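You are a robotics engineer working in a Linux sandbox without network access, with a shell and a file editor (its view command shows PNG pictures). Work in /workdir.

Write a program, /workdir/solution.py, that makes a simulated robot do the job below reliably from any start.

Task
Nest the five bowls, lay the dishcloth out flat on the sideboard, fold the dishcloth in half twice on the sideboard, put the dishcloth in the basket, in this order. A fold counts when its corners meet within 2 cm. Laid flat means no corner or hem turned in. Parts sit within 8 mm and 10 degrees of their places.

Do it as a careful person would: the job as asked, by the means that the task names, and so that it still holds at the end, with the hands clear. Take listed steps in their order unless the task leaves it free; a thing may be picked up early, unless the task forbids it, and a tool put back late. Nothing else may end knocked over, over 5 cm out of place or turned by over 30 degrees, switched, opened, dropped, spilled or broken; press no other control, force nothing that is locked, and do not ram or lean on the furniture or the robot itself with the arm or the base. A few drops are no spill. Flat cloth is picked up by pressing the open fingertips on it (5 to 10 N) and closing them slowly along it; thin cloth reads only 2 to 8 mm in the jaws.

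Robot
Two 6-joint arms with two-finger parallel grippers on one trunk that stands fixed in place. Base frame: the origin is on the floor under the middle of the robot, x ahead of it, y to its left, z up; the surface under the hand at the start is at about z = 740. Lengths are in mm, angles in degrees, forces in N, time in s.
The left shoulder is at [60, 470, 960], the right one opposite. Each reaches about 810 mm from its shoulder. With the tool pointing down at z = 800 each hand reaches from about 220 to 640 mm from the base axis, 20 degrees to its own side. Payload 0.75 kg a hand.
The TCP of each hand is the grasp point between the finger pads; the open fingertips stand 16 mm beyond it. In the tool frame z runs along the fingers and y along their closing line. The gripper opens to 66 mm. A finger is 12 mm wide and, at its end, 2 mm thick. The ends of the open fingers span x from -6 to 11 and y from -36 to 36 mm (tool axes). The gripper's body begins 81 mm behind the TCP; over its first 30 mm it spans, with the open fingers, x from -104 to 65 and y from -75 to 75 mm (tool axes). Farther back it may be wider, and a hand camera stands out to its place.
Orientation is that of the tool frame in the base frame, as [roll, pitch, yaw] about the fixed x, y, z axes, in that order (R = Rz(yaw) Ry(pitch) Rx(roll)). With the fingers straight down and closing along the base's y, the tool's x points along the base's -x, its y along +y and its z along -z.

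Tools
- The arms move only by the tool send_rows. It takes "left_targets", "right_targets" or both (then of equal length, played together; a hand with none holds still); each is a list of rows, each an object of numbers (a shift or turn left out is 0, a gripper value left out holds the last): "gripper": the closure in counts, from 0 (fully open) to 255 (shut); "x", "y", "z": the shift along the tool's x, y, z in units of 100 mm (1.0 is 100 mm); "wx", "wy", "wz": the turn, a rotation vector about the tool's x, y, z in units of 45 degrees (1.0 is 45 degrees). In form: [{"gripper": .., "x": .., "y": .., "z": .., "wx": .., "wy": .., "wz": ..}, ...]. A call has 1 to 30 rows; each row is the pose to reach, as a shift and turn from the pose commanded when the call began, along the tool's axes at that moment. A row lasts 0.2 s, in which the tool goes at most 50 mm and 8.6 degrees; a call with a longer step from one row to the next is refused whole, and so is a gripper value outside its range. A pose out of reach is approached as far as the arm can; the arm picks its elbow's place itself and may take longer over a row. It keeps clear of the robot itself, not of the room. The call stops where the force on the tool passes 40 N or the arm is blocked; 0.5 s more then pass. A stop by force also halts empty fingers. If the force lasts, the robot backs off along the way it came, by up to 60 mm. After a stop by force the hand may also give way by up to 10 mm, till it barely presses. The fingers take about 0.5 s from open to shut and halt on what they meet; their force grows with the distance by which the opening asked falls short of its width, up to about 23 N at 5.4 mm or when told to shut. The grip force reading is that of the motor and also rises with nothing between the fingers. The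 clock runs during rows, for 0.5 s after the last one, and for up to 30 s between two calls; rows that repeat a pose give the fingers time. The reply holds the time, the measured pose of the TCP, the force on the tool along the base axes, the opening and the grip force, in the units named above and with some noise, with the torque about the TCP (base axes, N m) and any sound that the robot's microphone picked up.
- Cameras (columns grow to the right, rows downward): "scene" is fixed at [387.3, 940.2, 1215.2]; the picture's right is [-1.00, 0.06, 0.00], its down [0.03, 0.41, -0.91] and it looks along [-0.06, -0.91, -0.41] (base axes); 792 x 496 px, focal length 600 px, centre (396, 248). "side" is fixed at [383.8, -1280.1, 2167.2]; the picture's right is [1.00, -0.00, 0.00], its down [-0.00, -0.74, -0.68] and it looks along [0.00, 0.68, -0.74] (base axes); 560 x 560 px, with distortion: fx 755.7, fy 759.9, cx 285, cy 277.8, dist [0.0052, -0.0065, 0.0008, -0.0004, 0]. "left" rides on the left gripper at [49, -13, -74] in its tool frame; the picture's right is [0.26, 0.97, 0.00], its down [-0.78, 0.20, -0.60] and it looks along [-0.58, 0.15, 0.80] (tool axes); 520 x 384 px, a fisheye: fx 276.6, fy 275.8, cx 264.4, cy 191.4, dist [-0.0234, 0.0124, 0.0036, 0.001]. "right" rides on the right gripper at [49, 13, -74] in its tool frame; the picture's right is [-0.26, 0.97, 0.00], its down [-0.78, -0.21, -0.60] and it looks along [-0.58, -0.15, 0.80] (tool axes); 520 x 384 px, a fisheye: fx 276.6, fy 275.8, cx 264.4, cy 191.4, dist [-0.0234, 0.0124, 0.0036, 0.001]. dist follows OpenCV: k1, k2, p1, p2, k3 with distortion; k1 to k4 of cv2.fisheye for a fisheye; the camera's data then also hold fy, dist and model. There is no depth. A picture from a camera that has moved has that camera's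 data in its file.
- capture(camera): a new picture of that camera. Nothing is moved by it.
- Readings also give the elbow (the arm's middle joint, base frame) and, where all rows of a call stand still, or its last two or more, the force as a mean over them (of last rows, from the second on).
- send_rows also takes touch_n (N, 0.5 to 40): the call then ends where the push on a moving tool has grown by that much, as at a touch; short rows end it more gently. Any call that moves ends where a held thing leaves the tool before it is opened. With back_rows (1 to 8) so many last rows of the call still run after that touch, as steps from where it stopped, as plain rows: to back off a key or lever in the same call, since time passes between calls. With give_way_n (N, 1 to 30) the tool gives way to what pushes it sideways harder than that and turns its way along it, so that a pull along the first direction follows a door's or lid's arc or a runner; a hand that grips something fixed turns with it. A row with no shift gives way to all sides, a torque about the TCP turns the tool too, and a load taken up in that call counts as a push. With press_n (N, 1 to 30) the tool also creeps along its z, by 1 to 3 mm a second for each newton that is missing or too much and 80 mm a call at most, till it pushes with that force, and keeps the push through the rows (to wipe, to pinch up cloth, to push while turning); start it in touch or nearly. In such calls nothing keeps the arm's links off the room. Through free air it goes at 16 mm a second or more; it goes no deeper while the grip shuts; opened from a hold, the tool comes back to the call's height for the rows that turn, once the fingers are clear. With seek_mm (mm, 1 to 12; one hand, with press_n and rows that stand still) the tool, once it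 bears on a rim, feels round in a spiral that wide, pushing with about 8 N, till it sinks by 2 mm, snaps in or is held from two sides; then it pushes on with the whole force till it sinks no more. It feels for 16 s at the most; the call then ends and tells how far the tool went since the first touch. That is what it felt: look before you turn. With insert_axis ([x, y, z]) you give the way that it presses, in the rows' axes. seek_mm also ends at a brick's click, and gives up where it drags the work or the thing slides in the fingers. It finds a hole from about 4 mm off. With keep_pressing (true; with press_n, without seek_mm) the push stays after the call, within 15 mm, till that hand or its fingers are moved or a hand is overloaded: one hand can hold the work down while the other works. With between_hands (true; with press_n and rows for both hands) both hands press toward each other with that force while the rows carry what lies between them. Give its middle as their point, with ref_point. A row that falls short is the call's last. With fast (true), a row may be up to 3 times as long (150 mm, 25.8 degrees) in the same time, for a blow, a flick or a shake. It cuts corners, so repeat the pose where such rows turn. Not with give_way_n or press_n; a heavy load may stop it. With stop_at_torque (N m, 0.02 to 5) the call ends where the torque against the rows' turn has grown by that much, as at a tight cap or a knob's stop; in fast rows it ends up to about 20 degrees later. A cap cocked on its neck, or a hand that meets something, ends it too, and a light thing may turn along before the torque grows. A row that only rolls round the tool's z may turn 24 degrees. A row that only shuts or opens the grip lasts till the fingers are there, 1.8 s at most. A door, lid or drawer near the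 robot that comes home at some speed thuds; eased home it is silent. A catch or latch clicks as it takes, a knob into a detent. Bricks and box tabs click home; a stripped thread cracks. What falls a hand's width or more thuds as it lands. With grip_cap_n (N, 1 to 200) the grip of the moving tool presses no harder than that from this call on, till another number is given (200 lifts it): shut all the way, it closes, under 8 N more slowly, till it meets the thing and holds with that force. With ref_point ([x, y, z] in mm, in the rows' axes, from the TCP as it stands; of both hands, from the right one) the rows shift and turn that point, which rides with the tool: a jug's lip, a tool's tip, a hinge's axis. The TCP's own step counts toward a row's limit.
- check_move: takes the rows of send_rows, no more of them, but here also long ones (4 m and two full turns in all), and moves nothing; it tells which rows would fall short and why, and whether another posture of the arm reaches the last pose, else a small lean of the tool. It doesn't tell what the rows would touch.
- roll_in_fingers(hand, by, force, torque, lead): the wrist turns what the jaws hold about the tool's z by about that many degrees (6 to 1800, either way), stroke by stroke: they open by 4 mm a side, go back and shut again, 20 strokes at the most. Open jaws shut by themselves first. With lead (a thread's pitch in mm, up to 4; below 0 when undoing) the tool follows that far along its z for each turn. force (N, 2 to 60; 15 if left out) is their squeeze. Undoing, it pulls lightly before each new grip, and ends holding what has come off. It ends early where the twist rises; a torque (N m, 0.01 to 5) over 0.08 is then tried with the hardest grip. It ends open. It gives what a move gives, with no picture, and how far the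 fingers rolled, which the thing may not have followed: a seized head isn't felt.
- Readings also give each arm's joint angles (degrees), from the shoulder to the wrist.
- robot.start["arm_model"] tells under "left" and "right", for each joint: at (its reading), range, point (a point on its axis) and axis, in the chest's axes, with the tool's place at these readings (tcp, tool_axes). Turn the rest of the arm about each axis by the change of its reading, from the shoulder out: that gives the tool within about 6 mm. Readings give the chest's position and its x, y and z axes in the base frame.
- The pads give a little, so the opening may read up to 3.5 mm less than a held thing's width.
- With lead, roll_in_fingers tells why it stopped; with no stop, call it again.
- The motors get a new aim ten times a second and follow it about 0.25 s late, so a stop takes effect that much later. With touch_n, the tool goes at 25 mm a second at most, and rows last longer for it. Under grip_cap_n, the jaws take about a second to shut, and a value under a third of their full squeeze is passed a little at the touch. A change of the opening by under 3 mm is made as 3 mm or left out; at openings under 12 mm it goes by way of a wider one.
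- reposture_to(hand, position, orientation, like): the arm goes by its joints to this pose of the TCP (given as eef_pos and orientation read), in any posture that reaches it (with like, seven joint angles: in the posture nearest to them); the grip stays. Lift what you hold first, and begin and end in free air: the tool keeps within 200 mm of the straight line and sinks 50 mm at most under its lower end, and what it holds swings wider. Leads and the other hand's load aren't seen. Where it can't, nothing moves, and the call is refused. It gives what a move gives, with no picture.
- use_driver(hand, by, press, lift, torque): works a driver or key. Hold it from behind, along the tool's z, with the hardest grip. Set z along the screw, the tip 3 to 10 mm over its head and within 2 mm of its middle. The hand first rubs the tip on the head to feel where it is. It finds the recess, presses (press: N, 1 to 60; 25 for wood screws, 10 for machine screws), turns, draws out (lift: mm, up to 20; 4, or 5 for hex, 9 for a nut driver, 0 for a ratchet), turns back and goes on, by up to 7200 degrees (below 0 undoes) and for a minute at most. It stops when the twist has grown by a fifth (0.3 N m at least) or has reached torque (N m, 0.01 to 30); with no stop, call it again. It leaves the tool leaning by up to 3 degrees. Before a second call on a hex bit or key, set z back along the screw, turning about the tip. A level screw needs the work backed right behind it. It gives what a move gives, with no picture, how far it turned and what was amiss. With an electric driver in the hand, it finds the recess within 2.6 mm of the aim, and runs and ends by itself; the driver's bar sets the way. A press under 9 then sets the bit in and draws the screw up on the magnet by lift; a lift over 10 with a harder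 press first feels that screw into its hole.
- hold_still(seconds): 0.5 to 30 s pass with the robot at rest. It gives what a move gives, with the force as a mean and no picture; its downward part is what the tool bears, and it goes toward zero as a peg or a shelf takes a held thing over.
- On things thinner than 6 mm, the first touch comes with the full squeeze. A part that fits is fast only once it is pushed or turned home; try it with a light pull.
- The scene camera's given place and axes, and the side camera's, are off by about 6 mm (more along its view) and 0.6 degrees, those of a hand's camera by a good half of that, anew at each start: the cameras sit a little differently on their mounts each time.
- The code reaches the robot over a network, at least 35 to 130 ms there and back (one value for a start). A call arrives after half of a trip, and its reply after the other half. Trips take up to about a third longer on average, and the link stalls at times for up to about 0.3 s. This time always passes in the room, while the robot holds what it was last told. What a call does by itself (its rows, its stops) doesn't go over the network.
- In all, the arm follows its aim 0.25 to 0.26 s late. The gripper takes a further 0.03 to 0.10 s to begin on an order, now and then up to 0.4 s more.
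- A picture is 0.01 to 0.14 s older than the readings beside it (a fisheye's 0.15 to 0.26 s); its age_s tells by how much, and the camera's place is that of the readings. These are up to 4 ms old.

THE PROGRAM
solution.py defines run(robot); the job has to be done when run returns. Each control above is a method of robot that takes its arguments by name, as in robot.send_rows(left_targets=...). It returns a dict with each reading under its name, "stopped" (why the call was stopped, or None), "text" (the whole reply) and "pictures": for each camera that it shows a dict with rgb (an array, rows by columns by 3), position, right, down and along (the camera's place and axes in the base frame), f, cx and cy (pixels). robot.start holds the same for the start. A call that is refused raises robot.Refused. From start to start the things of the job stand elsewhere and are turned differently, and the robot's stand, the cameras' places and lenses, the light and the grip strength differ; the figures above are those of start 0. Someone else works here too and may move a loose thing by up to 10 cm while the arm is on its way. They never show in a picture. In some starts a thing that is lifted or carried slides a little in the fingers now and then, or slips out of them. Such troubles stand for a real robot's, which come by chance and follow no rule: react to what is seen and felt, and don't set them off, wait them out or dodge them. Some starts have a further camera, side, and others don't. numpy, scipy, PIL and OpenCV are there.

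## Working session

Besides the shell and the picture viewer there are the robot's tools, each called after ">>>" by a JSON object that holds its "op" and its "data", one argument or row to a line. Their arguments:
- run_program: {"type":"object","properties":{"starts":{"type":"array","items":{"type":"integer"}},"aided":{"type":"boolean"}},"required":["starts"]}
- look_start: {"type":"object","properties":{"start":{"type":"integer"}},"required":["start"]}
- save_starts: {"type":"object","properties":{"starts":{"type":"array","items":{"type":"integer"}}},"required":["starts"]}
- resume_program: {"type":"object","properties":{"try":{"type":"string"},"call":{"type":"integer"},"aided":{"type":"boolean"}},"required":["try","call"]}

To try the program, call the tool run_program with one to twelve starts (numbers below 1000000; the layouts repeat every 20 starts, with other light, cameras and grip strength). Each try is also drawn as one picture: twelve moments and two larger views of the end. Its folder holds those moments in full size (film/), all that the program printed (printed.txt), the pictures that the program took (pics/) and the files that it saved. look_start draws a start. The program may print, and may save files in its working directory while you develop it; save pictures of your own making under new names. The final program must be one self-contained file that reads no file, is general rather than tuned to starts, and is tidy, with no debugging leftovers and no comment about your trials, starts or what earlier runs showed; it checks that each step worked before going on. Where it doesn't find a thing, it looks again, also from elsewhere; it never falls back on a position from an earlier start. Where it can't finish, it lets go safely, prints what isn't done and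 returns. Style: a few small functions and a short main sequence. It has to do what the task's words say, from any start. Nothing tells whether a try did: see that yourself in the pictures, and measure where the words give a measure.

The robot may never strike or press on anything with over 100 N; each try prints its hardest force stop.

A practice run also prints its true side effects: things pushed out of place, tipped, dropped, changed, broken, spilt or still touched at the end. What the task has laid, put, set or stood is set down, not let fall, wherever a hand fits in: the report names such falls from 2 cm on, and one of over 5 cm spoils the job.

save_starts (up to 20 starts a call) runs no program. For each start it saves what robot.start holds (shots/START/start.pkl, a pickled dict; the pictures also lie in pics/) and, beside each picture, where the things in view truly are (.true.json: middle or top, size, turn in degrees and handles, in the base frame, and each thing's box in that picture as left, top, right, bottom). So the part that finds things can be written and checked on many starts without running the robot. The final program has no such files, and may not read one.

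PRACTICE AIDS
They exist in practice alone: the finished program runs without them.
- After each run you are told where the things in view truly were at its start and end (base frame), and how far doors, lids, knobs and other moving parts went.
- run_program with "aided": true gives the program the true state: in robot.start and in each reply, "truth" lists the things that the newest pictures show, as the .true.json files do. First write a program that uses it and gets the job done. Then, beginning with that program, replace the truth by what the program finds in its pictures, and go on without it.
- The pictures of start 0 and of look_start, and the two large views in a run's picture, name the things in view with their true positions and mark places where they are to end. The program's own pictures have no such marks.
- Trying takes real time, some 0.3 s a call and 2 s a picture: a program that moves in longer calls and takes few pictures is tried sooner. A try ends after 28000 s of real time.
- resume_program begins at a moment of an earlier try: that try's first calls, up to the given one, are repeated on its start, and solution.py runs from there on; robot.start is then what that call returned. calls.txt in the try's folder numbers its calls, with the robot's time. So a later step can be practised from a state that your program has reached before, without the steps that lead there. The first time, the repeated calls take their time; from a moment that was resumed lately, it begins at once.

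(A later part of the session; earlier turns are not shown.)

```bash
cd /workdir; cat src/1_core.py src/2_ways.py src/7_main.py; cat dev/n26.py dev/hook.py dev/build.sh
```

```text
"""Nest five bowls, spread a dishcloth, fold it in half twice and lay it in the basket.

Lengths are in mm and angles in degrees, in the robot's base frame. The arms' readings are
off by several degrees, so they are first calibrated against what the hand cameras see.
"""
import cv2
import numpy as np
from scipy.spatial.transform import Rotation

TOP = 740.0                                   # height of the sideboard's top
UP = np.array([0.0, 0.0, 1.0])
OPEN = 66.0                                   # widest opening of the fingers
TIP = np.array([3.5, 0.0, 16.0])              # middle of the fingertips, tool frame
HAND = np.array([(x, side * y, z) for side in (-1, 1) for x, y, z in [   # the hand's outermost points
    (-106, 24, -92), (-106, 24, -140), (-37, 75, -65), (37, 75, -65), (-37, 75, -105), (37, 75, -105),
    (67, 28, -70), (-32, 55, -45), (32, 55, -45), (-40, 40, -210), (40, 40, -210)]], float)


class Unfinished(Exception):
    """A step of the job could not be done."""


class Mishap(Unfinished):
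    """A try at a step went wrong; it may be made again."""


# ---------------------------------------------------------------- geometry

def unit(v):
    return v / np.maximum(np.linalg.norm(v, axis=-1, keepdims=True), 1e-9)


def turn(vector):
    return Rotation.from_rotvec(vector, degrees=True).as_matrix()


def turn_vector(matrix):
    return Rotation.from_matrix(matrix).as_rotvec(degrees=True)


def level(heading):
    return np.array([np.cos(np.radians(heading)), np.sin(np.radians(heading)), 0.0])


def bearing(vector):
    return np.degrees(np.arctan2(vector[1], vector[0]))


def apart(a, b):
    """Distance between two points, seen from above."""
    return np.linalg.norm(a[:2] - b[:2])


def at(xy, height=0.0):
    """The point so high over the sideboard."""
    return np.array([xy[0], xy[1], TOP + height])


def pointing(yaw=0.0, lean=0.0, heading=0.0):
    """Tool axes: fingers down, turned by yaw, their tips then swung by lean toward heading."""
    return turn(lean * level(heading - 90)) @ turn(yaw * UP) @ np.diag([-1.0, 1.0, -1.0])


def fit(misses, expected, spread, scales, start=None):
    """Parameters that make the misses (pixels) small, outliers aside, and stay near the expected.

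    One Gauss-Newton step is made for each scale, the size of miss that still counts in full."""
    x = np.array(expected if start is None else start, float)
    stiffness = (3.0 / np.asarray(spread, float)) ** 2
    for scale in scales:
        here = misses(x)
        slopes = np.array([misses(x + step) - here for step in np.eye(len(x)) * 0.02]) / 0.02
        weighted = slopes / (1 + (here / scale) ** 2)
        x -= np.linalg.solve(weighted @ slopes.T + np.diag(stiffness),
                             weighted @ here + stiffness * (x - expected))
    return x


# ---------------------------------------------------------------- arms

class Arm:
    """One arm. Poses are (fingertip point, tool axes), corrected by the calibration."""
    JOINTS = [0, 1, 3, 4, 5, 6]
    FRICTION = np.array([0.12, 0.95, 0.35, 0.12, 0.17, 0.12])     # each joint's dead band
    GIVE = np.array([0.33, 0.36, 0.2, 0.5, 0.15, 0.8])            # its yield, degrees per N m
    asked = OPEN                                                  # the opening last asked for

    def __init__(self, name, start):
        model = start["arm_model"][name]
        chest, axes = np.array(start["chest position"]), np.array(start["chest axes"])
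        self.name, self.side = name, 1 if name == "left" else -1
        self.zero, self.range = (np.array(model[key])[self.JOINTS] for key in ("at", "range"))
        self.points = chest + np.array(model["point"])[self.JOINTS] @ axes
        self.axes = unit(np.array(model["axis"])[self.JOINTS] @ axes)
        self.tool = (chest + model["tcp"] @ axes,
                     Rotation.from_matrix((model["tool_axes"] @ axes).T).as_matrix())
        self.offset = np.zeros(6)             # true joint angles less their readings
        self.read(start)
        self.rebase()
        tcp, axes, _ = self.chain(self.joints)
        picture = start["pictures"][name]
        lens = np.array([picture[key] for key in ("right", "down", "along")]).T
        self.mount = ((picture["position"] - tcp) @ axes,
                      Rotation.from_matrix(axes.T @ lens).as_matrix())

    def chain(self, joints):
        """TCP, tool axes and Jacobian at these joint angles."""
        spin, shift, points, axes = np.eye(3), np.zeros(3), [], []
        turns = turn(self.axes * (joints - self.zero)[:, None])
        for step, point, axis in zip(turns, self.points, self.axes):
            points.append(spin @ point + shift)
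            axes.append(spin @ axis)
            shift, spin = shift + spin @ (point - step @ point), spin @ step
        tcp, axes = spin @ self.tool[0] + shift, np.array(axes)
        jacobian = np.vstack([np.radians(np.cross(axes, tcp - points)).T, 3 * axes.T])
        return tcp, spin @ self.tool[1], jacobian

    def solve(self, tcp, axes, joints):
        """Joint angles near the given ones for a pose of the TCP, or None."""
        for _ in range(30):
            here, now, jacobian = self.chain(joints)
            miss = np.r_[tcp - here, 3 * turn_vector(axes @ now.T)]
            if np.linalg.norm(miss) < 0.03:
                return joints
            step = np.linalg.solve(jacobian.T @ jacobian + 0.01 * np.eye(6), jacobian.T @ miss)
            joints = joints + step / max(1.0, abs(step).max() / 25)
        return None

    def joints_for(self, pose, near):
        """Readings at which the fingertips truly have this pose, or None."""
        joints = self.solve(pose[0] - pose[1] @ TIP, pose[1], near + self.offset)
        return None if joints is None else joints - self.offset

    def pose_at(self, joints):
        tcp, axes, _ = self.chain(joints + self.offset)
        return tcp + axes @ TIP, axes

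    def posture(self, pose):
        """Readings for a pose with the elbow up and the wrist not wound round, or None."""
        swing = -self.side * bearing(pose[0] - self.points[0])
        yaw = bearing(np.cross(pose[1][:, 1], UP))
        joints = self.joints_for(pose, np.array([swing, 30, 80, 0, 65, swing + self.side * yaw]))
        return None if joints is None else (joints + 180) % 360 - 180

    def ease(self, pose):
        """Degrees to spare in a pose before a joint limit, a stretched elbow or a straight wrist."""
        joints = self.posture(pose)
        if joints is None:
            return -90.0
        limits = np.r_[joints - self.range[:, 0], self.range[:, 1] - joints].min()
        return min(limits - 3, joints[2] - 28, joints[4] - 12)

    def read(self, reply):
        axes = Rotation.from_euler("xyz", reply[self.name + "_orientation"], degrees=True)
        joints = np.array(reply[self.name + "_joint angles"])[self.JOINTS]
        exact = self.solve(np.array(reply[self.name + "_eef_pos"]), axes.as_matrix(), joints)
        self.joints = joints if exact is None else exact
        self.width, self.squeeze = reply[self.name + "_width"], reply[self.name + "_gripper_force"]
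        self.force = np.array(reply[self.name + "_force"])
        shoulder = self.chain(self.joints)[2][:, 1]
        torque = np.degrees(shoulder[:3]) @ self.force + 1000 * shoulder[3:] / 3 @ reply[self.name + "_moment"]
        self.load = torque / np.degrees(shoulder[2])      # upward force, as the shoulder feels it

    def rebase(self):
        """Take the present readings as the command, as the robot does after a stop."""
        self.aim = self.command = self.joints
        self.lead = np.zeros(6)               # slack taken up in the way each joint last moved
        self.sag = np.zeros(6)                # what the command needs beyond the aim

    @property
    def pose(self):
        return self.pose_at(self.joints)

    @property
    def holding(self):
        return self.asked == 0 and 0.8 < self.width < 16

    @property
    def goal(self):
        return self.pose_at(self.aim)

    def commands_along(self, poses, press):
        """Joint commands that lead through the poses, bearing down with a force, slack taken up."""
        aim, lead, commands = self.aim, self.lead, []
        for pose in poses:
            joints = self.joints_for(pose, aim)
            if joints is None:
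                raise Unfinished(f"the {self.name} hand cannot reach {pose[0].round()}")
            aim, lead = joints, np.clip(lead + 5 * (joints - aim), -self.FRICTION, self.FRICTION)
            torque = -press * np.degrees(self.chain(aim)[2][2]) / 1000 if press else 0.0
            commands.append(aim + lead + self.sag + self.GIVE * torque)
        return commands, aim, lead

    def row(self, base, command):
        """The row that takes the arm from one joint command to another."""
        (tcp0, axes0, _), (tcp, axes, _) = self.chain(base), self.chain(command)
        return np.r_[(tcp - tcp0) @ axes0 / 100, turn_vector(axes0.T @ axes) / 45]


def between(start, end, share):
    return (start[0] + share * (end[0] - start[0]),
            turn(share * turn_vector(end[1] @ start[1].T)) @ start[1])


def shifted(pose, shift):
    return pose[0] + shift, pose[1]


class Body:
    """Both arms, the link to the robot and what is known of the sideboard."""

    def __init__(self, robot):
        self.robot = robot
        self.left, self.right = Arm("left", robot.start), Arm("right", robot.start)
        self.arms = (self.left, self.right)
        self.front = self.wall = None         # x of the top's front and back edges
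        self.bowls = bowl_set()
        self.slipped = False                  # whether the last call ended as something left the fingers

    def send(self, commands, grip=None, **options):
        """Play joint commands {arm: [...]}, with openings per row; False if the robot stopped."""
        trail = {arm: [arm.command] for arm in commands}
        widths = []
        for index in range(len(next(iter(commands.values())))):
            steps = [arm.row(trail[arm][-1], commands[arm][index]) for arm in commands]
            parts = int(max(max(np.linalg.norm(s[:3]) / 0.46, np.linalg.norm(s[3:]) / 0.18)
                            for s in steps)) + 1
            for arm in commands:
                trail[arm] += list(np.linspace(trail[arm][-1], commands[arm][index], parts + 1)[1:])
            widths += [None if grip is None else grip[index]] * parts
        for first in range(0, len(widths), 30):
            targets = {}
            for arm in commands:
                rows = []
                for command, width in zip(trail[arm][first + 1:first + 31], widths[first:]):
                    row = arm.row(trail[arm][first], command).tolist()
                    rows.append(dict(zip(("x", "y", "z", "wx", "wy", "wz"), row)))
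                    if width is not None:
                        rows[-1]["gripper"], arm.asked = float(255 * (1 - width / OPEN)), width
                targets[arm.name + "_targets"] = rows
                arm.command = command
            reply = self.robot.send_rows(**targets, **options)
            for arm in self.arms:
                arm.read(reply)
            self.slipped = "held thing left" in (reply["stopped"] or "")
            if reply["stopped"] or "out of reach" in reply["text"]:
                for arm in commands:
                    arm.rebase()
                return False
        return True

    def move(self, routes, speed=180.0, width=None, rest=1, press=0.0, **options):
        """Take arms through their poses {arm: [...]} in step; False if the robot stopped."""
        trails = {arm: [arm.goal] for arm in routes}
        for index in range(len(next(iter(routes.values())))):
            legs = [(trails[arm][-1], routes[arm][index]) for arm in routes]
            rows = int(max(max(np.linalg.norm(b[0] - a[0]) / (0.2 * speed),
                               np.linalg.norm(turn_vector(b[1] @ a[1].T)) / 7) for a, b in legs)) + 1
            for arm, (start, end) in zip(routes, legs):
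                trails[arm] += [between(start, end, k / rows) for k in range(1, rows + 1)]
        plans = {arm: arm.commands_along(trail[1:] + trail[-1:] * rest, press)
                 for arm, trail in trails.items()}
        commands = {arm: plan[0] for arm, plan in plans.items()}
        for arm, plan in plans.items():
            arm.aim, arm.lead = plan[1:]
        count = len(next(iter(commands.values())))
        return self.send(commands, None if width is None else [width] * count, **options)

    def go(self, routes, tolerance=None, **how):
        """Move through free air and, with a tolerance, correct until the readings are within it."""
        if not (self.move(routes, **how) or self.slipped and self.move({arm: routes[arm][-1:] for arm in routes}, **how)):
            raise Mishap("an arm was stopped on its way")
        for _ in range(5 if tolerance else 0):
            off = [arm for arm in routes if np.linalg.norm(arm.pose[0] - arm.goal[0]) > tolerance]
            if not off:
                break
            for arm in off:
                miss = arm.aim - arm.joints
                arm.lead = np.where(abs(miss) > 0.1, np.sign(miss) * arm.FRICTION, arm.lead)
                arm.sag = np.clip(arm.sag + miss * (abs(miss) > 0.1), -2, 2)
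            self.send({arm: [arm.aim + arm.lead + arm.sag] * 2 for arm in off})

    def fingers(self, arms, width, rows=1):
        """Bring the fingers to an opening, over so many rows."""
        widths = np.linspace(max(arm.width for arm in arms), width, rows + 1)[1:]
        return self.send({arm: [arm.command] * rows for arm in arms}, list(widths))

    def tighten(self, arms):
        """Give fingers that have halted early, on cloth that yields, a new order to shut."""
        for arm in arms:
            for _ in range(3):
                if arm.squeeze < 8:
                    self.send({arm: [arm.command] * 2}, [3.3 if arm.width > 4 else 0, 0])

    def room(self, pose):
        """How far the hand stays from the wall and from the robot's stand."""
        depth = pose[0][0] + (HAND - TIP) @ pose[1][0]
        return min(self.wall - depth.max(), depth.min() - self.front + 50)

    def clears(self, pose):
        """Whether the hand stays well over the sideboard and the nest of bowls."""
        points = pose[0] + (HAND - TIP) @ pose[1].T
        near = np.linalg.norm((points - self.bowls[0].place)[:, :2], axis=1) < 80
        return (points[:, 2] > TOP + 10 + 50 * near).all()

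    def park_pose(self, arm):
        return at((340, 400 * arm.side), 210), pointing()

    def begin(self, arm):
        """Go to the rest pose by an absolute move, so that the command is known from here on."""
        tip, axes = self.park_pose(arm)
        angles = Rotation.from_matrix(axes).as_euler("xyz", degrees=True)
        reply = self.robot.reposture_to(hand=arm.name, position=(tip - axes @ TIP).tolist(),
                                        orientation=angles.tolist())
        arm.read(reply)
        arm.rebase()
        arm.aim = arm.command = arm.joints_for((tip, axes), arm.joints)

    def look(self, arm):
        picture = self.robot.capture(camera=arm.name)["pictures"][arm.name]
        return View(picture, arm)



# ---------------------------------------------------------------- ways of the hands

def travel(body, arm, pose, clearance=75.0, **how):
    """Go to a pose by a way on which the fingertips keep a height over the sideboard."""
    start, end = [(at(p, max(p[2] - TOP, clearance)), axes) for p, axes in (arm.goal, pose)]
    route = [start] if start[0][2] > arm.goal[0][2] + 1 else []
    joints = arm.posture(pose)
    if joints is not None and abs(joints - arm.aim)[5] > 80:
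        for share in (1 / 3, 2 / 3):
            route.append((between(start, end, share)[0], arm.pose_at(arm.aim + share * (joints - arm.aim))[1]))
    route += [end] if end[0][2] > pose[0][2] + 1 else []
    body.go({arm: route + [pose]}, **how)


def make_way(body, arm, point):
    """Take the other hand off to its own side, if it is near a point that this one is going to."""
    other = body.right if arm is body.left else body.left
    if (other.goal[0][1] - point[1]) * other.side < 230:
        aside = np.clip(point[1] + 300 * other.side, -420, 420)
        travel(body, other, (at((340, aside), 150), pointing()), rest=0)


def overlook(body, arm, point, distance=230):
    """A view of a point from as nearly straight above as the arm allows."""
    make_way(body, arm, point)
    sight = np.array([-0.33, 0.08 * arm.side, 0.94])
    away = bearing(point - arm.points[0])
    for lean, heading in ((-16, 0), (-8, 0), (0, 0), (10, away), (20, away), (30, away), (40, away)):
        axes = pointing(0, lean, heading)
        pose = point - axes @ (distance * sight + arm.mount[0] - TIP), axes
        if arm.ease(pose) > 8 and body.room(pose) > 15:
            break
    travel(body, arm, pose, rest=2, width=OPEN)
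    return body.look(arm)


def carry(body, stations, speed=70, tolerance=None):
    """Take what the hands hold through the stations, each a pose for every hand."""
    for station in stations:
        routes = {arm: [pose] for arm, pose in station.items()}
        for _ in range(3):
            arrived = body.move(routes, speed, rest=int(station is stations[-1]))
            if not all(arm.holding for arm in station):
                raise Mishap("the fingers lost their hold")
            if arrived:
                break
        else:
            raise Mishap("an arm was stopped on its way")
    if tolerance:
        body.go(routes, tolerance=tolerance)


def let_go(body, arms):
    """Set down whatever these hands hold, open them and raise them clear."""
    holding = [arm for arm in arms if arm.holding]
    if holding:
        body.move({arm: [(at(arm.pose[0], 18), arm.pose[1])] for arm in holding}, speed=60, touch_n=10)
        body.fingers(holding, 12)
    body.move({arm: [(at(arm.pose[0], max(85, arm.pose[0][2] - TOP)), arm.pose[1])] for arm in arms}, speed=70)
    body.fingers(arms, OPEN)


# ---------------------------------------------------------------- the job

def do_job(body):
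    for arm in body.arms:
        body.begin(arm)
    calibrate(body)
    trace([arm.offset.round(1).tolist() for arm in body.arms], round(body.front, 1), round(body.wall, 1))
    nest_bowls(body)
    make_room(body)
    checkpoint(body, "slid")
    corners = lay_flat(body)
    checkpoint(body, "flat", corners)
    fold_once(body, corners)
    checkpoint(body, "fold1")
    raise_end(body)
    corner = lay_over(body, take_corner(body))
    leave_quarter(body, corner)
    quarter = at(corner - [BREADTH / 4, LENGTH / 4, 0])
    checkpoint(body, "fold2", quarter)
    put_in_basket(body, quarter)


def run(robot):
    body = Body(robot)
    try:
        do_job(body)
    except (Unfinished, robot.Refused) as why:
        trace("UNFINISHED", why)
        print(f"Not done: {why}.")
    let_go(body, body.arms)
def vary(robot):
    k=here()
    V.update(lift=(48,-34,134,52,2),inset=14,dz=[-2,-9][k%2],taut=[3,6][k//2%2],shots=('up','aloft','down'),slide=int(k%3>0),deep=[25,25,32][k%3],force=5,laid=[-38,52][k//6%2])
    trace('V',{a:V[a] for a in ('dz','taut','slide','deep','laid')})
def mend(corner):
    T=true_corners()[[0,3]].mean(0)
    return corner if np.linalg.norm(T-corner)<11 or not T.any() else T

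# ---- development hook
import pickle, os, sys, traceback, time, re
_LOG=[]; _T=[0.0]; _B=[0]; _TR=open('trace.txt','w'); _TAP=[None]; _VIEWS=[]; _CMD=[]
np.set_printoptions(linewidth=200,suppress=True)
def trace(*a): a=(str(a[0]),)+a[1:]; print('%.0f #%d'%(_T[0],len(_LOG)+_B[0]),re.sub(r'np\.(?:float|int)\d+\(([^)]*)\)',r'\1',' '.join(map(str,a))),file=_TR,flush=True); a[0] in V.get('shots',()) and _TAP[0].capture(camera='scene')
class Tap:
    def __init__(s,robot): s.robot=robot; s.start=robot.start; s.Refused=robot.Refused; s.truth=robot.start.get('truth'); _TAP[0]=s; s.cloth=None
    def __getattr__(s,n):
        def f(**k):
            r=getattr(s.robot,n)(**k)
            _T[0]=r.get('t',_T[0]); s.truth=r.get('truth',s.truth)
            s.cloth=next((t for t in s.truth or [] if t['name']=='dishcloth'),s.cloth)
            _LOG.append((n,{a:b for a,b in k.items() if 'targets' not in a},{a:b for a,b in r.items() if a!='pictures'}))
            if r.get('stopped') or n!='capture':
                extra=[l for l in r['text'].split('\n') if not l.startswith(('t:','left_','right_','chest')) and 'joints allow' not in l and not l.startswith('stops so far') and 'mean' not in l]
                if extra: trace('!!',n,' | '.join(extra)[:200])
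            return r
        return f
def truly(body=None,point=None):
    t=_TAP[0].cloth
    if t is None: return ''
    T=np.array(t['own_corners'])
    if point is not None:
        i=np.linalg.norm(T[:,:2]-point[:2],axis=1).argmin(); return 'err%d %s'%(i,(point-T[i])[:2].round().astype(int).tolist())
    spread=max(np.linalg.norm(p-q) for p in T for q in T); I=lambda x:np.round(x).astype(int).tolist()
    if spread<90: s='SPREAD %.1f at %s %s'%(spread,I(T.mean(0)),I(T-T.mean(0)))
    elif max(np.linalg.norm(T[3]-T[0]),np.linalg.norm(T[2]-T[1]))<90: s='GAPS %s %s NL %s NR %s'%(I(T[3]-T[0]),I(T[2]-T[1]),I(T[0]),I(T[1]))
    else: s=str(I(T))
    return '| %s top %d open %.2f'%(s,t['top_z'],t['lies_open'])
_look=Body.look
def _look2(self,arm):
    v=_look(self,arm); _VIEWS.append((len(_LOG),arm.name,v.joints,v.width,v.eye,v.axes,v.tool)); return v
Body.look=_look2
def scene(body): body.robot.capture(camera='scene')
def checkpoint(body,name,*things):
    st=dict(call=len(_LOG)+_B[0],arms=[dict(a.__dict__) for a in body.arms],front=body.front,wall=body.wall,bowls=[b.place for b in body.bowls],things=things)
    pickle.dump(st,open(name+'.pkl','wb')); trace('checkpoint',name,truly())
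def restore(robot,path):
    st=pickle.load(open(path,'rb')); body=Body.__new__(Body); body.robot=robot
    body.arms=tuple(Arm.__new__(Arm) for _ in range(2)); body.left,body.right=body.arms
    for a,d in zip(body.arms,st['arms']): a.__dict__.update(d)
    body.front,body.wall=st['front'],st['wall']; _B[0]=st['call']; body.bowls=bowl_set()
    for b,p in zip(body.bowls,st['bowls']): b.place=p
    return body,st['things']
_send=Body.send
def _send2(self,commands,grip=None,**o):
    r=_send(self,commands,grip,**o)
    for a in commands: _CMD.append((len(_LOG)+_B[0],a.name,a.command,a.aim,a.joints,a.force,a.width))
    return r
Body.send=_send2
main=run
def run(robot):
    try:
        vary(robot); main(Tap(robot))
    except Exception:
        trace(traceback.format_exc()[-900:]); print(traceback.format_exc()[-300:])
    pickle.dump((_LOG,_VIEWS),open('log.pkl','wb')); pickle.dump(_CMD,open('cmd.pkl','wb'))
def lot(robot,n): return int(robot.start['pictures']['scene']['rgb'].astype(int).sum())%n if 'scene' in robot.start.get('pictures',{}) else 0
V={}
def here(): return int(os.getcwd().split('start')[-1].split('_')[0].split('/')[0])
def resumed(robot,batch,name):
    trace(os.getcwd(),time.time()); return restore(robot,'/workdir/runs/%s_start%d/%s.pkl'%(batch,here(),name))
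def true_corners(): return np.array(_TAP[0].cloth['own_corners']) if _TAP[0].cloth else np.zeros((4,3))
#!/bin/sh
cd /workdir; cat src/[1-8]_*.py dev/hook.py dev/$1 > solution.py; python3 -m py_compile solution.py; python3 -m pyflakes solution.py 2>/dev/null | grep -v "imported but\|redefinition"; date
```

```bash
cd /workdir; cat src/5_cloth_view.py; cat dev/row.py dev/st.py
```

```text
# ---------------------------------------------------------------- seeing the cloth and the basket

LENGTH, BREADTH = 360.0, 280.0                # of the cloth
BASKET = np.array([271.0, 221.0, 43.0])       # its rim's length, breadth and height
CHECK = 20.0                                  # side of the cloth's checks; it creases along their borders


def nearest_border(view, point, heading):
    """The border between checks that passes a point most closely, across a heading; None if unclear."""
    along, aside = np.meshgrid(np.arange(-40, 40.0), np.arange(-14, 15.0, 2))
    hidden = view.hidden().astype(np.float32)
    redness = np.log((view.rgb[..., 0] + 5) / (view.rgb[..., 1] + 5))
    best = 0.0
    for slant in np.arange(-0.3, 0.31, 0.06):
        pixels = view.pixels(point + (along + slant * aside)[..., None] * level(heading)
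                             + aside[..., None] * level(heading + 90))
        weight = (1 - sample(hidden, pixels)) * np.cos(along * np.pi / 82)
        values = sample(redness, pixels)
        values -= (values * weight).sum(1, keepdims=True) / (weight.sum(1, keepdims=True) + 1e-6)
        wave = (values * weight * np.exp(1j * np.pi * along / CHECK)).sum()
        clarity = abs(wave) / np.sqrt((values ** 2 * weight).sum() * weight.sum() + 1e-6)
        if clarity > best:
            best, offset = clarity, (np.angle(wave) / np.pi * CHECK) % CHECK - CHECK / 2
    return point + offset * level(heading) if best > 0.4 else None


class Plan:
    """A view laid out on a level over the sideboard, a pixel to the mm, and the cloth in it."""
    LOW, SIZE = np.array([200, -560]), (480, 1000)

    def __init__(self, view, body, height=3.0, red=0.36):
        self.view, self.height = view, height
        xy = np.moveaxis(np.indices(self.SIZE), 0, -1) + self.LOW
        pixels = view.pixels(np.dstack([xy, np.full(self.SIZE, TOP + height)]))
        self.seen = sample((~view.hidden()).astype(np.float32), pixels) > 0.9
        logs = np.log(sample(view.rgb, pixels) + 4)
        self.redness, self.warmth = logs[..., 0] - logs[..., 1], logs[..., 1] - logs[..., 2]
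        board = self.seen & (xy[..., 0] > body.front + 3) & (xy[..., 0] < body.wall - 3)
        for bowl_height in (0, 50):
            spots = xy + (view.eye[:2] - xy) * (bowl_height - height) / (view.eye[2] - TOP - height)
            board &= np.linalg.norm(spots - body.bowls[0].place[:2], axis=-1) > 62
        checks = shrink(board & (self.redness - self.warmth > red), 2)
        self.cloth = np.zeros(self.SIZE, bool)
        if checks.sum() > 300:
            cool = board & (self.warmth < np.median(self.warmth[checks]) + 0.12)
            near = cv2.distanceTransform((~checks).astype(np.uint8), cv2.DIST_L2, 3) < 42
            _, labels = cv2.connectedComponents(grow(shrink(cool & near, 2), 2).astype(np.uint8))
            self.cloth = (np.bincount(labels[checks], minlength=labels.max() + 1) > 200)[labels] & (labels > 0)
        self.points = np.argwhere(self.cloth) + self.LOW

    def probe(self, image, points):
        return sample(image.astype(np.float32), np.atleast_2d(points[..., :2] - self.LOW)[..., ::-1])

    def shows(self, point):
        """Whether all is in view for some way round a point."""
        return self.probe(shrink(self.seen, 8), point[None, None]).item() > 0.5

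    def edge(self, point, heading):
        """Where the cloth's red and pink checks end on the way from a point of it toward a heading."""
        along, aside = np.meshgrid(np.arange(0, 220.0), np.arange(-20, 21.0, 2))
        band = point + along[..., None] * level(heading) + aside[..., None] * level(heading + 90)
        dyed = self.probe(self.cloth & grow(shrink(self.redness - self.warmth > 0.07, 2), 2), band) > 0.5
        return point + (np.percentile((dyed * along).max(1), 75) + 1.5) * level(heading)

    def corner(self, heading):
        """The cloth's outermost point toward a heading."""
        reach = self.points @ level(heading)[:2]
        return at(self.points[reach > reach.max() - 2].mean(0) + 2 * level(heading)[:2], self.height)

    def square_corner(self, heading):
        """Where the outermost edges on either side of the corner toward a heading would meet."""
        near = self.points[np.linalg.norm(self.points - self.corner(heading)[:2], axis=1) < 45]
        sides = [level(heading + turn) for turn in (-45, 45)]
        return at(sum(np.percentile(near @ side[:2], 99.5) * side for side in sides), self.height)

    def left_corner(self):
        """The far corner of the cloth's left end, whatever lies more to the right, and the end's heading."""
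        self.points = self.points[self.points[:, 1] > self.points[:, 1].max() - 40]
        return self.corner(45), 0

    def basket(self):
        """Middle and heading of the basket, whose wicker is yellower than the wood; None if not seen."""
        yellowness = cv2.GaussianBlur(self.warmth - self.redness, (0, 0), 1.5)
        bare = self.seen & ~grow(self.cloth, 4)
        wood, wicker = np.percentile(yellowness[bare & (self.warmth > 0.25)], (15, 90))
        votes = np.clip(3 * (yellowness - wood) / (wicker - wood + 1e-6) - 1.3, -1, 1) * bare
        best, found = 0.3, None
        for heading in range(-20, 21, 2):
            outline = cv2.boxPoints(((150, 170), tuple(BASKET[1::-1]), -heading)) * 16
            stencil = cv2.fillPoly(np.zeros((340, 300), np.float32), [outline.astype(np.int32)], 1, shift=4)
            scores = cv2.matchTemplate(votes.astype(np.float32), stencil / stencil.sum(), cv2.TM_CCORR)
            if scores.max() > best:
                best = scores.max()
                found = at(self.LOW + np.unravel_index(scores.argmax(), scores.shape) + (170, 150)), heading
        return found


def find_cloth(body):
    """A plan that shows the cloth, from over the middle of the sideboard or else from its ends."""
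    for arm, xy in ((body.right, (410, -50)), (body.left, (410, 150)), (body.right, (410, -280))):
        plan = Plan(overlook(body, arm, at(xy), 360), body)
        if len(plan.points) > 5000:
            return plan
    raise Unfinished("the dishcloth was not found")


def see_corner(body, heading, guess):
    """The cloth's corner toward a heading, looked at from over it, and the plan that shows it."""
    for _ in range(4):
        plan = Plan(overlook(body, body.left if heading > 0 else body.right, guess, 260), body)
        corner = (plan if len(plan.points) > 2000 else find_cloth(body)).corner(heading)
        trace("corner", heading, guess[:2].round(), corner[:2].round(), plan.shows(corner), truly(body, corner))
        if plan.shows(corner) and apart(corner, guess) < 70:
            return corner, plan
        guess = corner
    raise Mishap("a corner of the dishcloth could not be seen")


def check_fold(plan, size):
    """Middle and heading of the folded cloth in a plan, if its outline has the size that it should."""
    if len(plan.points) < 5000:
        raise Mishap("the folded dishcloth is not where it was laid")
    middle, sides, angle = cv2.minAreaRect(plan.points.astype(np.float32))
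    trace("OUTLINE", np.round(middle), np.round(sides), round(angle), len(plan.points), truly())
    if abs(np.sort(sides) - size).max() > 45:
        raise Mishap("a fold did not come out even")
    return at(middle), (angle + 45) % 90 - 45


def find_basket(body):
    """Middle and heading of the basket, looked at from over it."""
    point = at((440, -330))
    for other in (at((440, -220)), at((380, -400)), at((500, -330)), point):
        found = Plan(overlook(body, body.right, point - [25, 0, 0], 310), body, BASKET[2]).basket()
        trace("basket", found)
        if found and apart(found[0], point) < 50:
            return found
        point = found[0] if found else other
    raise Unfinished("the basket was not found")


import re,glob,sys
keys=sys.argv[1].split(',')
for r in sorted(sum([glob.glob('runs/%s_start*'%b) for b in sys.argv[2:]],[])):
    t=open(r+'/trace.txt').read(); v=re.search(r' V (.*)',t); out=[re.sub(r"'\w+': |[{} ]",'',v[1]) if v else '']
    if 'checkpoint flat' not in t: print(r[5:],'no flat'); continue
    t=t[t.index('checkpoint flat'):]
    for k in keys:
        k,_,w=k.partition(':'); n=0
        if k[-1].isdigit() and not k.startswith('fold'): k,n=k[:-1],int(k[-1])
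        ms=re.findall(r'#\d+ (?:checkpoint )?'+k+r' (.*)',t)
        if len(ms)<=n: out.append('-'); continue
        m=ms[n]; g=re.search(r'GAPS \[(.*?), (.*?), .*?\] \[(.*?), (.*?), .*?\] NL \[(.*?), (.*?), .*?\] NR \[(.*?), (.*?), (.*?)\]',m); s=re.search(r'SPREAD (\S+) at \S+ \S+ \S+ (\[\[.*\]\])',m)
        if w=='t': x=m.split('|')[0].replace(' ','')
        elif g: x={'':'(%s,%s|%s,%s)'%g.groups()[:4],'L':'(%s,%s)'%g.groups()[:2],'R':'(%s,%s)'%g.groups()[2:4],'N':'(%s,%s|NR %s,%s)'%(g.groups()[2:4]+g.groups()[6:8])}.get(w,'(%s,%s|%s,%s)'%g.groups()[:4])
        elif s: x=s[1]+(' '+' '.join('%d,%d'%tuple(c[:2]) for c in eval(s[2])) if w=='c' else '')
        else: x='?'
        out.append(k[:3]+x)
    print(r[5:8],r[-3:],*out)
# st.py run n_scene n_hand starts... : per start a row of the last scene crops and hand pictures
import sys,glob,cv2,numpy as np
run=sys.argv[1]; sel=sys.argv[2].split(','); rows=[]
for s in sys.argv[3:]:
    d='runs/%s_start%s/pics/'%(run,s); L=[]
    for c in sel:
        f=sorted(glob.glob(d+'*_%s.png'%dict(s='scene',l='left',r='right')[c[0]]))[-int(c[1:])]; im=cv2.imread(f)
        im=im[70:370,190:565] if c[0]=='s' else im[0:352,40:480]
        im=cv2.resize(im,(325,260),interpolation=cv2.INTER_CUBIC); im=(255*(im/255.)**0.75).astype(np.uint8)
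        cv2.putText(im,s+' '+f.split('/')[-1][:-4],(5,16),0,0.5,(0,255,255),1); L.append(im)
    rows.append(np.hstack(L))
cv2.imwrite('v/a.jpg',np.vstack(rows),[cv2.IMWRITE_JPEG_QUALITY,90])
```

```bash
cd /workdir; ls runs | tail -14; grep -h "over\|beak\|^.* up \|aloft\|down\|OUTLINE" runs/101_start178/trace.txt runs/101_start184/trace.txt runs/101_start177/trace.txt | grep -v hover | cut -c1-260
```

```text
100_start174
100_start175
101_start176
101_start177
101_start178
101_start179
101_start180
101_start181
101_start182
101_start183
101_start184
101_start185
101_start186
101_start187
357 #237 OUTLINE [413. -46.] [153. 364.] 0 44741 | GAPS [1, -3, 1] [2, 0, 2] NL [474, 133, 741] NR [471, -228, 741] top 757 open 0.52
497 #332 OUTLINE [397. -89.] [192. 148.] 84 25667 | SPREAD 9.5 at [471, -12, 744] [[2, 5, 0], [-4, 2, -2], [3, -4, -3], [-1, -2, 5]] top 777 open 0.27
500 #334 over 20 -6 [[17, 10], [11, 7], [18, 1], [14, 3]] | SPREAD 9.5 at [471, -12, 744] [[2, 5, 0], [-4, 2, -2], [3, -4, -3], [-1, -2, 5]] top 777 open 0.27
517 #340 beak 3.1 [[13, 5, -3], [7, 4, 0], [10, 6, -2], [8, 6, 10]] | SPREAD 14.0 at [468, -12, 745] [[4, 0, -4], [-2, -1, -1], [0, 1, -3], [-2, 1, 9]] top 779 open 0.24
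519 #342 up 3.1 [[13, 6, -3], [7, 5, 0], [10, 6, -2], [8, 7, 10]] | SPREAD 14.0 at [460, -17, 779] [[4, 0, -4], [-2, -1, -1], [0, 0, -3], [-2, 1, 9]] top 798 open 0.23
531 #348 aloft 3.1 [[11, 7, -7], [6, 4, -3], [9, 6, -5], [9, 9, 6]] | SPREAD 13.3 at [383, -430, 1006] [[2, 0, -5], [-3, -2, -1], [0, 0, -3], [0, 2, 8]] top 1034 open 0.13
544 #358 down 3.1 [[11, 10, -5], [6, 5, -4], [8, 7, -5], [8, 10, 5]] | SPREAD 10.5 at [504, -272, 748] [[3, 2, -3], [-2, -3, -2], [0, -1, -3], [0, 2, 7]] top 795 open 0.20
551 #363 OUTLINE [ 440. -342.] [156. 156.] 23 18568 | SPREAD 16.5 at [500, -265, 747] [[0, 8, -2], [0, -8, 2], [2, -8, 1], [-3, 7, 0]] top 789 open 0.22
381 #252 OUTLINE [415. -47.] [153. 359.] 1 42181 | GAPS [1, -2, 2] [2, 0, 2] NL [467, 135, 741] NR [472, -224, 741] top 758 open 0.52
521 #343 OUTLINE [396. -80.] [148. 191.] 2 23837 | SPREAD 9.6 at [462, 0, 744] [[0, 4, -1], [0, 0, -2], [2, -2, -3], [-2, 0, 5]] top 778 open 0.26
524 #345 over 25 2 [[12, 12], [11, 8], [14, 6], [9, 8]] | SPREAD 9.6 at [462, 0, 744] [[0, 4, -1], [0, 0, -2], [2, -2, -3], [-2, 0, 5]] top 778 open 0.26
537 #356 beak 4.9 [[6, 9, -3], [6, 7, 0], [8, 5, 6], [8, 3, 12]] | SPREAD 16.3 at [460, -4, 748] [[-1, 3, -7], [-1, 1, -4], [1, -1, 2], [1, -3, 8]] top 780 open 0.23
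539 #358 up 4.6 [[7, 10, -3], [7, 8, 0], [8, 6, 6], [9, 4, 11]] | SPREAD 15.4 at [453, -8, 786] [[-1, 3, -6], [-1, 1, -4], [0, -1, 2], [1, -3, 8]] top 805 open 0.22
549 #364 aloft 3.6 [[12, -13, -8], [10, -12, -5], [10, -15, 1], [9, -15, 4]] | SPREAD 12.5 at [368, -299, 1007] [[2, 1, -6], [0, 2, -3], [0, -1, 3], [-1, -1, 6]] top 1034 open 0.12
564 #375 down 3.4 [[10, -13, -8], [8, -13, -6], [8, -14, -2], [7, -15, 1]] | SPREAD 9.7 at [524, -422, 748] [[2, 1, -4], [0, 1, -2], [0, 0, 2], [-1, -1, 5]] top 793 open 0.18
580 #380 OUTLINE [ 455. -358.] [159. 159.] 5 18750 | SPREAD 19.3 at [523, -424, 756] [[4, -4, -3], [-3, 6, -5], [-6, 2, -2], [4, -4, 10]] top 790 open 0.19
352 #248 OUTLINE [410. -47.] [152. 363.] 1 40514 | GAPS [1, -3, 2] [2, 2, 1] NL [465, 140, 741] NR [475, -220, 741] top 757 open 0.52
483 #344 OUTLINE [413.  18.] [186. 151.] 85 23698 | SPREAD 10.1 at [484, 98, 743] [[6, 3, 0], [-4, 2, -1], [-2, -3, -2], [0, -2, 2]] top 770 open 0.27
486 #346 over 35 -5 [[17, 16], [7, 15], [10, 10], [12, 11]] | SPREAD 10.1 at [484, 98, 743] [[6, 3, 0], [-4, 2, -1], [-2, -3, -2], [0, -2, 2]] top 770 open 0.27
495 #354 beak 4.4 [[11, 9, -3], [3, 5, -3], [4, 3, 3], [11, 4, 20]] | SPREAD 24.4 at [487, 86, 748] [[4, 4, -7], [-4, 0, -7], [-3, -2, -1], [4, -1, 16]] top 773 open 0.25
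497 #356 up 4.1 [[12, 8, -5], [4, 4, -4], [5, 3, 2], [12, 4, 19]] | SPREAD 24.4 at [472, 83, 777] [[4, 3, -8], [-4, -1, -7], [-3, -2, -1], [4, -1, 16]] top 795 open 0.24
510 #362 aloft 4.1 [[12, 9, -13], [6, 3, -7], [9, 5, -2], [21, 14, 9]] | SPREAD 24.5 at [382, -436, 1001] [[0, 1, -10], [-6, -5, -4], [-3, -3, 1], [9, 6, 12]] top 1031 open 0.13
522 #372 down 4.1 [[10, 9, -8], [4, 4, -6], [7, 6, 0], [15, 13, 7]] | SPREAD 19.3 at [503, -279, 750] [[1, 1, -6], [-5, -4, -4], [-2, -2, 2], [6, 5, 9]] top 794 open 0.20
529 #377 OUTLINE [ 436. -347.] [152. 166.] 16 17580 | SPREAD 24.8 at [500, -276, 750] [[2, -5, -5], [-8, 0, -5], [-2, -4, 1], [8, 10, 10]] top 791 open 0.22
```

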